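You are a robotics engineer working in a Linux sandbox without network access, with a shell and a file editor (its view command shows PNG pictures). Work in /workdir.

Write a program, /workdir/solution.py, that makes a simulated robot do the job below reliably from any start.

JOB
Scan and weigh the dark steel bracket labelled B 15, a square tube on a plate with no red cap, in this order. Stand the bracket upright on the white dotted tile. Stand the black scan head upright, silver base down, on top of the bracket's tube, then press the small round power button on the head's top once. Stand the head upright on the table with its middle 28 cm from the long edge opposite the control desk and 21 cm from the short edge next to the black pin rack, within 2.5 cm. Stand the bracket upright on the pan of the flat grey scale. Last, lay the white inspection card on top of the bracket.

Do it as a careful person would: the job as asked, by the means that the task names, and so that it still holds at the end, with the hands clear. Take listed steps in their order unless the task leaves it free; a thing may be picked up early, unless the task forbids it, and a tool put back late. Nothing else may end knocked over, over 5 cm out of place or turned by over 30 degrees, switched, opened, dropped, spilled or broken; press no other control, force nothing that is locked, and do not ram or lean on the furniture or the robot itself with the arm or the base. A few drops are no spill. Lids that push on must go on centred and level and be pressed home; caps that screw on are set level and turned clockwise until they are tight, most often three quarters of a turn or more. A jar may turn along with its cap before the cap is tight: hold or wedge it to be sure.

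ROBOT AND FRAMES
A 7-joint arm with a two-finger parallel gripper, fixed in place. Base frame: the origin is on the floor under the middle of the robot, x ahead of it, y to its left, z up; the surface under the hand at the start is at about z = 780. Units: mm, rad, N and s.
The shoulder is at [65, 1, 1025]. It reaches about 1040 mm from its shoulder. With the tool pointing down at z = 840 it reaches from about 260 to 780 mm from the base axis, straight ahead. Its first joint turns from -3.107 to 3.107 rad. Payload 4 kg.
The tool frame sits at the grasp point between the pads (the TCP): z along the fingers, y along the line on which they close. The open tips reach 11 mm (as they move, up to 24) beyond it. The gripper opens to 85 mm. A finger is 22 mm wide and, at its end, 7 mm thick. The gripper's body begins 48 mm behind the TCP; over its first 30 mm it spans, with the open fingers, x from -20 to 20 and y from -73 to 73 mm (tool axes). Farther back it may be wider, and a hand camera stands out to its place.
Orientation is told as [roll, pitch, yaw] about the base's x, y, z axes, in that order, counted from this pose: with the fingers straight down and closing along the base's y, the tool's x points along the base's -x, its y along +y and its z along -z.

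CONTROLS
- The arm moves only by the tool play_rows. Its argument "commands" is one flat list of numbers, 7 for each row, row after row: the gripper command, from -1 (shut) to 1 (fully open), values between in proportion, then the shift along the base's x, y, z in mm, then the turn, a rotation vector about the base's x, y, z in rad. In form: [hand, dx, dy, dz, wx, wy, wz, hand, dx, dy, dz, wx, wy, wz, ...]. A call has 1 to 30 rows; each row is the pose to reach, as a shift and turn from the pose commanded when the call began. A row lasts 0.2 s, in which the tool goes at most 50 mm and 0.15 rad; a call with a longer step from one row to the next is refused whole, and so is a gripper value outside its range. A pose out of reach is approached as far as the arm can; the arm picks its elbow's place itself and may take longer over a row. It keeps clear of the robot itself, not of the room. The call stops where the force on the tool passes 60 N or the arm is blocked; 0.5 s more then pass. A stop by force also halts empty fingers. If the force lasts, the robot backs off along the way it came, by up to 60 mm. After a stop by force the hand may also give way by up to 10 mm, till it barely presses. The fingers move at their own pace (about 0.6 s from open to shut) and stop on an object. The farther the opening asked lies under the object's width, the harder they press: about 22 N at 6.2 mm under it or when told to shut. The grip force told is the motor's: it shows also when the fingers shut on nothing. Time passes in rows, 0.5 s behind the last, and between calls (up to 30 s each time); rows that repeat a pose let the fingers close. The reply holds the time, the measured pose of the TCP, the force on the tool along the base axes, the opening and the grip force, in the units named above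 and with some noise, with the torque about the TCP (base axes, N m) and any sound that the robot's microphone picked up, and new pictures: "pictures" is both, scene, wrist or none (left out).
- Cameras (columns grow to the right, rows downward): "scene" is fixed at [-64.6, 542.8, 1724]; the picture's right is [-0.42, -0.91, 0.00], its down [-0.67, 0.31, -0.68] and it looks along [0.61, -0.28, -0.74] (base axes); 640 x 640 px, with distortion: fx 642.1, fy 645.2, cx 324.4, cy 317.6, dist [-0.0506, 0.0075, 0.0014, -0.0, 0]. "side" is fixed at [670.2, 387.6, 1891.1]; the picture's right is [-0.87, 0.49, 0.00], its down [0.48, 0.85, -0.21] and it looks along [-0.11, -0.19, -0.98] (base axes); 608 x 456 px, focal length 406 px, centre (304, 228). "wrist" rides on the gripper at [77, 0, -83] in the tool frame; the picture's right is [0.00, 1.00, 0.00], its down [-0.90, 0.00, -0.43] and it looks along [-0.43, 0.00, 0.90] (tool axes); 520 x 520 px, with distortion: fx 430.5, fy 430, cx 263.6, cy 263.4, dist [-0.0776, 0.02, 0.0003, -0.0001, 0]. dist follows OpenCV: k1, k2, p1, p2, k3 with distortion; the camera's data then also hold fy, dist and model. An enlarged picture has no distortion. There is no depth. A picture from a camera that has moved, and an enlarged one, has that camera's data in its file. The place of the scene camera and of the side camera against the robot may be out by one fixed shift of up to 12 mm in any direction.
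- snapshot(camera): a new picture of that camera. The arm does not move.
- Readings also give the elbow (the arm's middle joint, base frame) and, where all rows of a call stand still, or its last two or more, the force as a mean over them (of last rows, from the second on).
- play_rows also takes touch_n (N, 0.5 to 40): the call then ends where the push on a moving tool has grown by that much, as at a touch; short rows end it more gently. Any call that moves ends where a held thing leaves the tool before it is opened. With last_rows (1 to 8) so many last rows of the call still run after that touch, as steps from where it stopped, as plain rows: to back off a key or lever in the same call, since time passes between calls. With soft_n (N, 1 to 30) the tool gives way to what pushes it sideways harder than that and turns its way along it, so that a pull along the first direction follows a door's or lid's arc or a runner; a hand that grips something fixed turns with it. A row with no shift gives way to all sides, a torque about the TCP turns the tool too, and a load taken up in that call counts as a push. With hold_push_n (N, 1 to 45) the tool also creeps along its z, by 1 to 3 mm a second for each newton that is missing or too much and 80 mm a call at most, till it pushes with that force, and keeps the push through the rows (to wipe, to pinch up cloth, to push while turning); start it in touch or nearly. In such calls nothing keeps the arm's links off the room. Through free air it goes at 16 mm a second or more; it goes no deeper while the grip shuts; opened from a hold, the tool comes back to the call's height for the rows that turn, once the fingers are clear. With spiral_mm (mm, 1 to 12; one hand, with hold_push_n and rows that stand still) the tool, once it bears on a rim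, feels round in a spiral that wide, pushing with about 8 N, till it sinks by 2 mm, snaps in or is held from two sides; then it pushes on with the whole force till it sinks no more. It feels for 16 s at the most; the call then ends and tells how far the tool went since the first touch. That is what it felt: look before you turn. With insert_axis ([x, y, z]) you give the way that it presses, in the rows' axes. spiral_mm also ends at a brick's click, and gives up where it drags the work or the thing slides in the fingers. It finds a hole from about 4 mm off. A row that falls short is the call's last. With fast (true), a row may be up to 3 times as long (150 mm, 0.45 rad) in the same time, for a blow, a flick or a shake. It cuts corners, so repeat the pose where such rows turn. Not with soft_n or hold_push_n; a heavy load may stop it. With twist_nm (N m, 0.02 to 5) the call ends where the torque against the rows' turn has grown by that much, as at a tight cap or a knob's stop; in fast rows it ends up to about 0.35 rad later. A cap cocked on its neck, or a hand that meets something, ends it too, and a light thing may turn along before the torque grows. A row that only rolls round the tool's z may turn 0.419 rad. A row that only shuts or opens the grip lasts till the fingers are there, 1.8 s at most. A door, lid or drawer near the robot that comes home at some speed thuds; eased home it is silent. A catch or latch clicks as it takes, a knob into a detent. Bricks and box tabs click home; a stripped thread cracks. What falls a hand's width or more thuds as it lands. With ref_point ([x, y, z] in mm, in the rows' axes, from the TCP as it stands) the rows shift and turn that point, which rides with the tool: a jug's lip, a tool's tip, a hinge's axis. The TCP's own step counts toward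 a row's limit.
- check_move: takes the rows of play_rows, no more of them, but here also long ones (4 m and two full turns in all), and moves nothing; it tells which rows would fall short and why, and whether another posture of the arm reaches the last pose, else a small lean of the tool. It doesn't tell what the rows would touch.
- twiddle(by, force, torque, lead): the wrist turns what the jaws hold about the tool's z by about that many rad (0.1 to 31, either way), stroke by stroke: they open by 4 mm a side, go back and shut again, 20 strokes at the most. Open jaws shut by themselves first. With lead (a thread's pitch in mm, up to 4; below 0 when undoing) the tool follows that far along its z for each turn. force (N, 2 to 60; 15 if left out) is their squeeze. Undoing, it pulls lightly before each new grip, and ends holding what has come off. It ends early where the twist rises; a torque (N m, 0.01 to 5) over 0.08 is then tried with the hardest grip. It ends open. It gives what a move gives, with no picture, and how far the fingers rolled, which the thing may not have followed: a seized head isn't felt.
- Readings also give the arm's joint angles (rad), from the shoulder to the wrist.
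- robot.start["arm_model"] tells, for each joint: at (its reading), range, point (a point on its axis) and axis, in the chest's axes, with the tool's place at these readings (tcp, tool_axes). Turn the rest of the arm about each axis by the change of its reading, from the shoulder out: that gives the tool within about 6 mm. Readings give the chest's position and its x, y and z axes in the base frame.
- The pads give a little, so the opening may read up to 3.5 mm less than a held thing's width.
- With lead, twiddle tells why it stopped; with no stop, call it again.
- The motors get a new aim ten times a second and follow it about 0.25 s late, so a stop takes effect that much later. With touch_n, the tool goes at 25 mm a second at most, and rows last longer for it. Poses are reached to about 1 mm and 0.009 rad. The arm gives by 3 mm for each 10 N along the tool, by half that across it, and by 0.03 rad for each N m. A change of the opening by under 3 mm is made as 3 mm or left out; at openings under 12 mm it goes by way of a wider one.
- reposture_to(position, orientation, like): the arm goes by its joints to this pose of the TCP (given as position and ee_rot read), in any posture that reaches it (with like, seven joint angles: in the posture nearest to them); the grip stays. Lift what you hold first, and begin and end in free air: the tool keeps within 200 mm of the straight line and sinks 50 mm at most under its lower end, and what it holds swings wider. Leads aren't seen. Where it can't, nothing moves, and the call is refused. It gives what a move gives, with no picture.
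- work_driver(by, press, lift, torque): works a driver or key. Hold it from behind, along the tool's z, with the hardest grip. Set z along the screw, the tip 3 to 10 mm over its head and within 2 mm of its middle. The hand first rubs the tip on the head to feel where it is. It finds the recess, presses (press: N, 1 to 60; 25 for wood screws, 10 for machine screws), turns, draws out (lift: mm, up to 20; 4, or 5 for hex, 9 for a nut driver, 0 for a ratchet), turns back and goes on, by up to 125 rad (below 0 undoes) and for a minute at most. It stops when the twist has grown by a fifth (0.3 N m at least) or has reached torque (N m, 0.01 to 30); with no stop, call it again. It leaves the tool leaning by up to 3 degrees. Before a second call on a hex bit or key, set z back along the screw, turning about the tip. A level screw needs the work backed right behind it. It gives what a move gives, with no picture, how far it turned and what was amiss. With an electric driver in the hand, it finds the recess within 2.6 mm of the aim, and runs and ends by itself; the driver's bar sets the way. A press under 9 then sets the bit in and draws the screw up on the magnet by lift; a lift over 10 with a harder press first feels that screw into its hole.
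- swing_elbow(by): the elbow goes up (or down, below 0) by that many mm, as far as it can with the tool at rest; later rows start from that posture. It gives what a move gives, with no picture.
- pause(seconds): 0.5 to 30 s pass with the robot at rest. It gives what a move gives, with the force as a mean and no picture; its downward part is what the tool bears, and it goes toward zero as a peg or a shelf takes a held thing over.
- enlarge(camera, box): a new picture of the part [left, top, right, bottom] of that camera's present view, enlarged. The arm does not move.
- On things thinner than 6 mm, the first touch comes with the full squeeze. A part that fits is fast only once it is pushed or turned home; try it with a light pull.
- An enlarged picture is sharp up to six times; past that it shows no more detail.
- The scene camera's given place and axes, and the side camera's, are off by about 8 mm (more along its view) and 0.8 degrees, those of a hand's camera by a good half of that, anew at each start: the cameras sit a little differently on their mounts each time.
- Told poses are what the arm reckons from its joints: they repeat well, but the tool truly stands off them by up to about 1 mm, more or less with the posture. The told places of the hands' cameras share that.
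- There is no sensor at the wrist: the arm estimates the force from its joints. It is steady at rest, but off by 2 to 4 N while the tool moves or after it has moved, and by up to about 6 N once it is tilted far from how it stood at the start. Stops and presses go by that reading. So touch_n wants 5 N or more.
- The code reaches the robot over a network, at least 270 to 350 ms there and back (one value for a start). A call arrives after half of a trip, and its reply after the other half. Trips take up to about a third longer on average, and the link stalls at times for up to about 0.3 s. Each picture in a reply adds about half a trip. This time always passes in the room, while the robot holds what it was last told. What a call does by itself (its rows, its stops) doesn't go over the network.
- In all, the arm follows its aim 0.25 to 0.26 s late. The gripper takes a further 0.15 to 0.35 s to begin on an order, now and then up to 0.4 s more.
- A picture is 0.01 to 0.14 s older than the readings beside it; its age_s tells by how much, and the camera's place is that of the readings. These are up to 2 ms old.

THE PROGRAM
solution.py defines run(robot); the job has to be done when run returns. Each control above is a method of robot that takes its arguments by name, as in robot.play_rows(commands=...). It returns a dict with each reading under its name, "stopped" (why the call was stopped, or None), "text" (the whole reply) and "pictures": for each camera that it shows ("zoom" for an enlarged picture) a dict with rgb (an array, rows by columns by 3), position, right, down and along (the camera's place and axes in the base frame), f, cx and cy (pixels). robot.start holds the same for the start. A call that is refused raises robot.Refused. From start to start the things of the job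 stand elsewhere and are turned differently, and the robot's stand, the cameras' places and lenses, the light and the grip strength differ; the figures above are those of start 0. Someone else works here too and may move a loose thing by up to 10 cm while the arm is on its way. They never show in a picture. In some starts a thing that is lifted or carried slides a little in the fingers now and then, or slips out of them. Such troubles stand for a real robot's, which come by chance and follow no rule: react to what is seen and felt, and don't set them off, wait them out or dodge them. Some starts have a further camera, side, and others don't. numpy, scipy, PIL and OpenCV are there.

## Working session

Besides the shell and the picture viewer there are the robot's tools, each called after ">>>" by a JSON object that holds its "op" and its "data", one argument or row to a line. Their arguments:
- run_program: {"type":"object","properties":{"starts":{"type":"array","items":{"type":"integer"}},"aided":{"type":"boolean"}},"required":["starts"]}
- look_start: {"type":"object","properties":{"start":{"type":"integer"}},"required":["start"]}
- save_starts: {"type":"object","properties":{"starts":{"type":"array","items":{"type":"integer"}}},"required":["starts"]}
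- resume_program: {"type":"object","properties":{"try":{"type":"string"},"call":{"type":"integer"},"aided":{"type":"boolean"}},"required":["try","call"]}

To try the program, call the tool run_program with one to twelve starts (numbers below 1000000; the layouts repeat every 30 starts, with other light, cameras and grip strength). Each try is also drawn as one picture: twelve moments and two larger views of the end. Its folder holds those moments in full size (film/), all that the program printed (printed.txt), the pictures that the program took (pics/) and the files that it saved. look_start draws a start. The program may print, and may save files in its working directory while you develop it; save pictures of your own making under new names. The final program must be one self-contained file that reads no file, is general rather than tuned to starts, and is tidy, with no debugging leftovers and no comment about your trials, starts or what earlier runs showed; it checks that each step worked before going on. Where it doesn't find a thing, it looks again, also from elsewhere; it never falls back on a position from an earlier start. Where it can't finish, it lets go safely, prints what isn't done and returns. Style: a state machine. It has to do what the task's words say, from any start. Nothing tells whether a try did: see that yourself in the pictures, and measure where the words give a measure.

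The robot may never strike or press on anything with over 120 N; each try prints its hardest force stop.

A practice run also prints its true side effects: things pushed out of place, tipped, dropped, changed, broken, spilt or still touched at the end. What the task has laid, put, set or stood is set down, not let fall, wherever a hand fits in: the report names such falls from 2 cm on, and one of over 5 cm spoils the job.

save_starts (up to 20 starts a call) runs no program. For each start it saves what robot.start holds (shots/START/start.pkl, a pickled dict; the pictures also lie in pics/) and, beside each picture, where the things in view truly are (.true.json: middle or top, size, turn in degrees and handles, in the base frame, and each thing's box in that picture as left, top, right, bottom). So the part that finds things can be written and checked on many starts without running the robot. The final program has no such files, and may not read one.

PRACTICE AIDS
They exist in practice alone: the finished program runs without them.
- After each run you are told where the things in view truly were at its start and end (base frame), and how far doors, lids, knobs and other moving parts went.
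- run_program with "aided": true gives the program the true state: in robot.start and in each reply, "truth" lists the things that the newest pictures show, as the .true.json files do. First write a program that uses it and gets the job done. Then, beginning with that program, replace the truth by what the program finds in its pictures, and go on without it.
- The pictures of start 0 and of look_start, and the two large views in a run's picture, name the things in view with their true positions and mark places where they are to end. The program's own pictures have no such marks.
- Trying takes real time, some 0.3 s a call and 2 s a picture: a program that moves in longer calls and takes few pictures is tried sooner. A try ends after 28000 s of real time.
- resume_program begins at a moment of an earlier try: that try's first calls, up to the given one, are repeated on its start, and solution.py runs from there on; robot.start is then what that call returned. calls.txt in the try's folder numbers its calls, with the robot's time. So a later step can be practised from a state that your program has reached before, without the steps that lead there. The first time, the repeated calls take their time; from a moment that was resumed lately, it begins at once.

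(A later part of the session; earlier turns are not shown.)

View /workdir/v/press049.png

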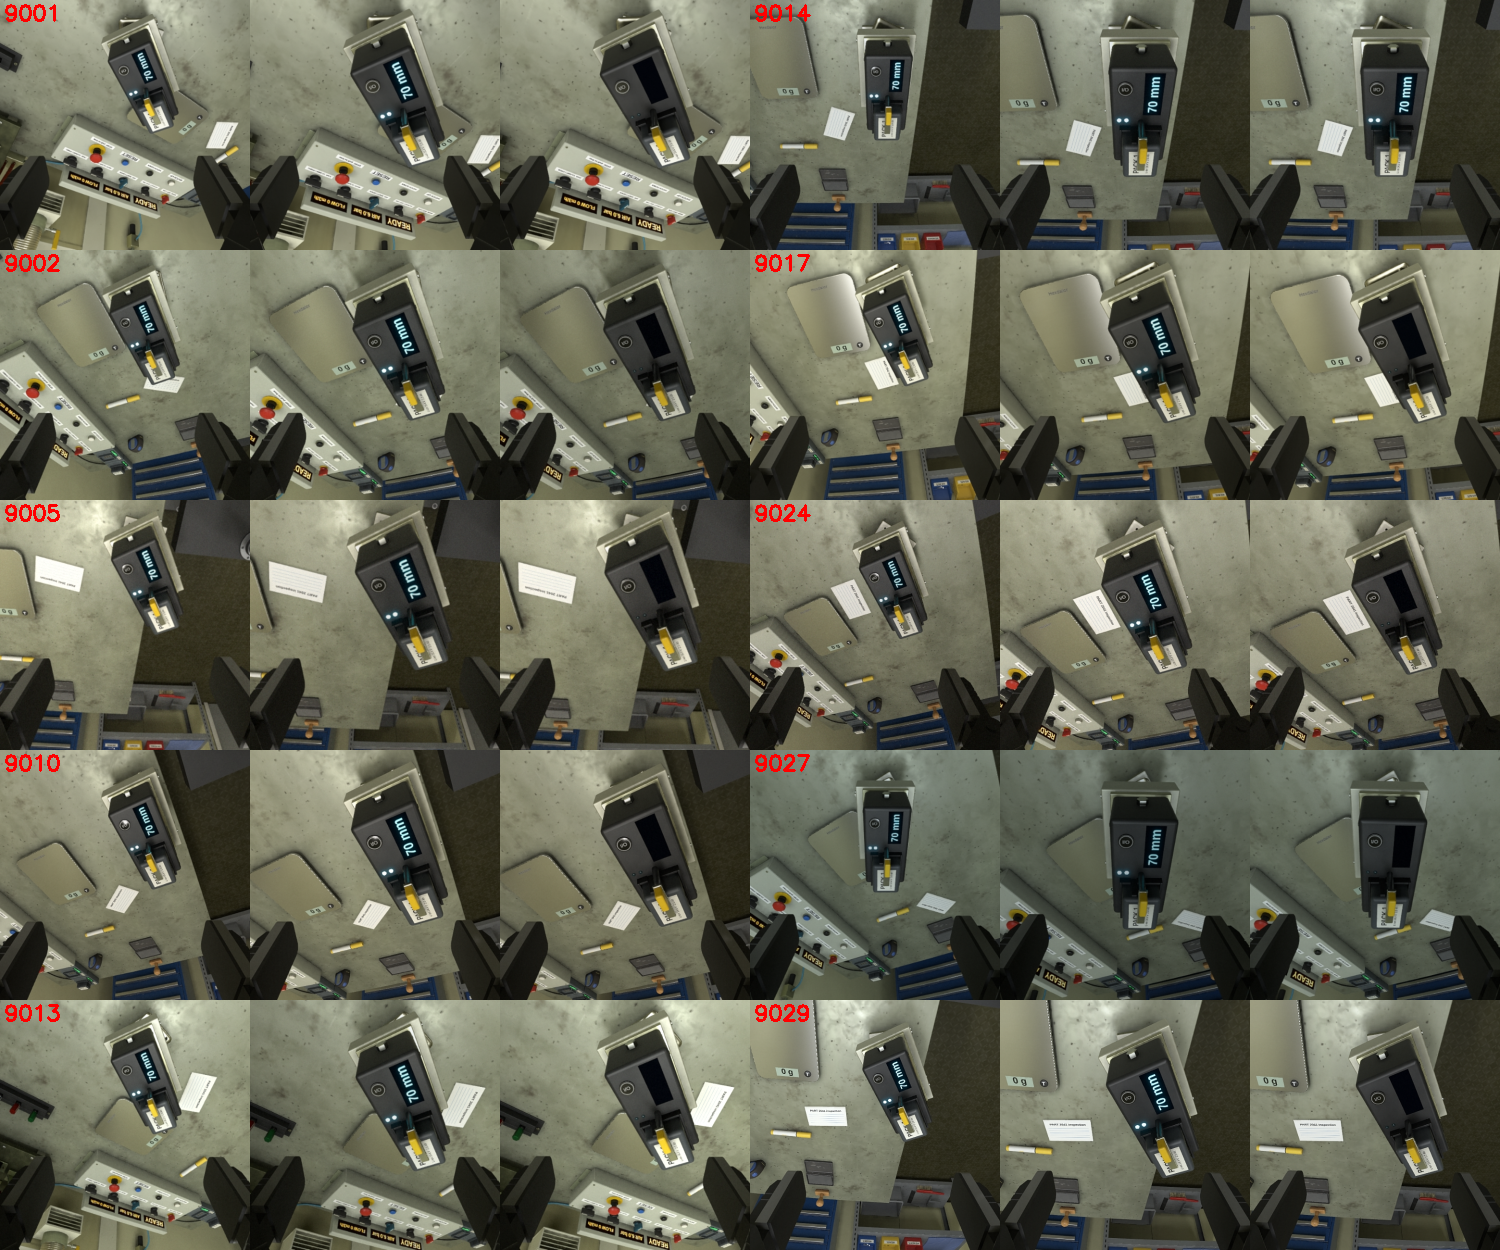

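View /workdir/runs/049_start9017/film.png

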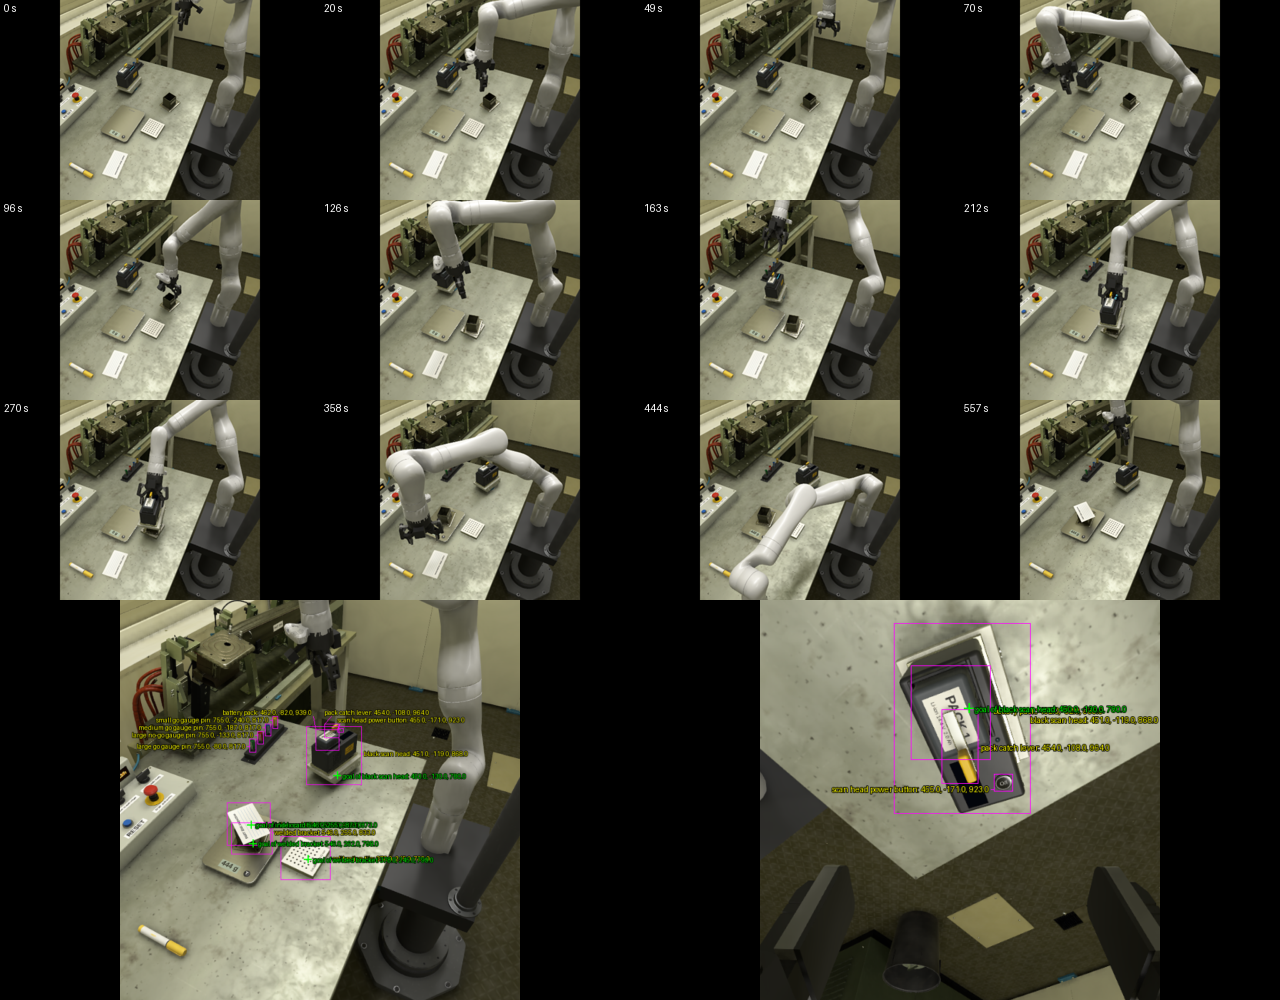

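```bash
cd /workdir && md5sum solution.py dev/final_v4.py && wc -l solution.py && python3 -m py_compile solution.py && echo compiled && grep -nE "open\(|imwrite|imread|pickle|truth|np\.load|np\.save|\.json|start [0-9]|trial|debug|TODO" solution.py; grep -nE "^import|^from" solution.py; ls -d runs/049_*; for d in runs/049_*; do echo "== $d"; tail -n 4 $d/printed.txt; done
```

```text
f36713eca0c67c9fe8a4e5ab89bbd140  solution.py
f36713eca0c67c9fe8a4e5ab89bbd140  dev/final_v4.py
1444 solution.py
compiled
7:import collections
8:import contextlib
9:import enum
10:import itertools
11:import math
13:import cv2
14:import numpy as np
15:from scipy.optimize import least_squares
16:from scipy.spatial.transform import Rotation
runs/049_start9001
runs/049_start9002
runs/049_start9005
runs/049_start9010
runs/049_start9013
runs/049_start9014
runs/049_start9017
runs/049_start9024
runs/049_start9027
runs/049_start9029
== runs/049_start9001
Could not slide the card over the table's edge: the card is not where it was seen.
Could not lay the card on the bracket: a move was cut short (stopped in row 19: the held thing left the tool; the commanded pose is now the measured one).
The job is done.
== runs/049_start9002
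The job is done.
== runs/049_start9005
The job is done.
== runs/049_start9010
The job is done.
== runs/049_start9013
Could not stand the bracket on the tile: a move was cut short (stopped in row 5: the held thing left the tool; the commanded pose is now the measured one).
The job is done.
== runs/049_start9014
Not sure: the power button clicked and was not pressed again, but the lamps are as before.
== runs/049_start9017
Could not stand the scan head on the bracket: a move was cut short (stopped in row 8: the held thing left the tool; the commanded pose is now the measured one).
The job is done.
== runs/049_start9024
The job is done.
== runs/049_start9027
The job is done.
== runs/049_start9029
Could not slide the card over the table's edge: the card is not where it was seen.
The job is done.
```

```bash
cd /workdir && sed -n 1,60p solution.py && echo ... && tail -n 70 solution.py
```

```text
"""Scan and weigh bracket B 15.

The job runs as a state machine (class Job).  Things are found by matching edge models of
their shapes to the camera pictures; moves are chosen among many candidates by simulating the
arm.  Units are mm, rad and N in the robot's base frame.  Poses are 4 x 4 matrices.
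"""
import collections
import contextlib
import enum
import itertools
import math

import cv2
import numpy as np
from scipy.optimize import least_squares
from scipy.spatial.transform import Rotation

X, Y, Z = np.eye(3)
DEG = math.pi / 180


class Trouble(Exception):
    """A step did not work as planned; the state machine decides what comes next."""


class OutOfReach(Trouble):
    """No way of doing a step is within the arm's reach."""


# ------------------------------------------------------------------------------ geometry

def shift(*xyz):
    pose = np.eye(4)
    pose[:3, 3] = np.hstack(xyz)
    return pose


def turn(axis, angle=1.0):
    pose = np.eye(4)
    pose[:3, :3] = cv2.Rodrigues(np.asarray(axis, float) * angle)[0]
    return pose


def stand(x, y, z, yaw):
    """The pose of an upright thing with the middle of its foot at x, y, z."""
    return shift(x, y, z) @ turn(Z, yaw)


def place_of(pose):
    return pose[..., :3, 3]


def yaw_of(pose):
    return math.atan2(pose[1, 0], pose[0, 0])


def upright(pose, level):
    return stand(*place_of(pose)[:2], level, yaw_of(pose))


...
                start @ backed(grip, 45), start @ grip, *route @ dip @ grip, lay,
                shift(-60 * route[-1][:3, 0]) @ lay, shift(-60 * route[-1][:3, 0] + 180 * Z) @ lay]

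    def card_options(self, card, headings=range(-45, 46, 15), spins=SPINS[2:-2], bows=BOWS[:5]):
        axis = wrap(yaw_of(card) - yaw_of(self.workplace.table), math.pi)
        return [(abs(heading * DEG - axis) + abs(spin) / 4 + abs(bow) / 200, (heading * DEG, side, spin, bow))
                for heading in headings if abs(heading * DEG - axis) < 33 * DEG
                for side in (-1, 1) for spin in spins for bow in bows]

    def slide_routes(self, goal):
        """(cost, bow, poses) for sliding the card to the goal, with its inner end toward +x."""
        spin = wrap(yaw_of(goal) - yaw_of(self.where[CARD]), math.pi)
        start = stand(*place_of(self.where[CARD]), yaw_of(goal) - spin)
        routes = []
        for bow in BOWS[:5] if apart(start, goal) > 100 and not self.card_is_propped() else [0]:
            poses = curve(start, goal, spin, bow)
            crowding = np.sum(self.workplace.crowding(CARD, poses) ** 2)
            routes.append((abs(bow) / 150 + abs(spin) / 3 + crowding, bow, poses))
        return sorted(routes, key=lambda route: route[0])

    def card_goal(self):
        """A pose at the table's edge that the card can be slid to, and taken from."""
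        table = self.workplace.table
        along = apply(np.linalg.inv(table), place_of(self.where[CARD]))[1]
        options = []
        for aside, heading in itertools.product(range(-160, 401, 80), (-45, -15, 15, 30, 45)):
            goal = table @ stand(CARD_INSET, along + aside, 0, 0.55 * heading * DEG)
            cost = abs(aside) / 200 + self.slide_routes(goal)[0][0]
            options += [(cost + more, (goal, *option))
                        for more, option in self.card_options(goal, [heading], SPINS[3:-3:2], [0])]
        room = self.workplace.obstacles(CARD)
        plans = self.pilot.rank(options, lambda option: self.card_path(*option), room, room)
        if not plans:
            raise OutOfReach("the arm can't take the card anywhere along the edge")
        return plans[0].option[0]

    def slide_card(self, goal):
        """One stroke of the fingertips, which slides the card toward the goal."""
        # A leaning card follows best when it is pressed just below the edge that props it up.
        height = self.where[CARD][2, 3] - self.workplace.level
        touch = shift(np.clip(4 * (height - 12), -10, 24) if self.card_is_propped() else 24, 0, CARD.size[2])

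        def path_for(option):
            poses = self.slide_routes(goal)[0][2]
            length = np.linalg.norm(np.diff(place_of(poses), axis=0), axis=1).sum()
            poses = poses[np.linspace(0, 21 if length < 190 else 21 * 140 / length, 8).astype(int)]
            stroke = poses @ touch @ fingertips(*option)
            return [standoff(stroke[0], Eyes.FAR - 40), standoff(stroke[0], Eyes.NEAR), raised(stroke[0], 25),
                    *stroke, raised(stroke[-1], 20), standoff(stroke[-1], Eyes.FAR - 40)]

        options = [(abs(lean) / 15, (yaw * DEG, lean * DEG)) for yaw in range(0, 360, 30)
                   for lean in (0, -10, 10, -20, 20, -30, 30, -40, 40, -50)]
        option = self.approach(CARD, lambda: options, path_for)
        self.arm.set_opening(34)
        _, _, ready, *stroke, _, away = path_for(option)
        self.close_in(CARD, ready)
        if not self.arm.feel(raised(stroke[0], -height - 14), 6):
            raise Trouble("the fingers did not reach the card")
        self.arm.play([self.arm.pose] * 3, hold_push_n=12)
        sunk = self.arm.pose[2, 3] - stroke[0][2, 3]
        self.arm.glide(*[raised(pose, sunk) for pose in stroke[1:]], speed=45, hold_push_n=12)
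        self.where[CARD] = stroke[-1] @ np.linalg.inv(touch @ fingertips(*option))
        self.arm.glide(raised(self.arm.pose, 20), speed=50)
        self.arm.set_opening(OPEN)
        self.arm.move(away)
        self.eyes.locate(CARD)


def run(robot):
    Job(robot).run()
```

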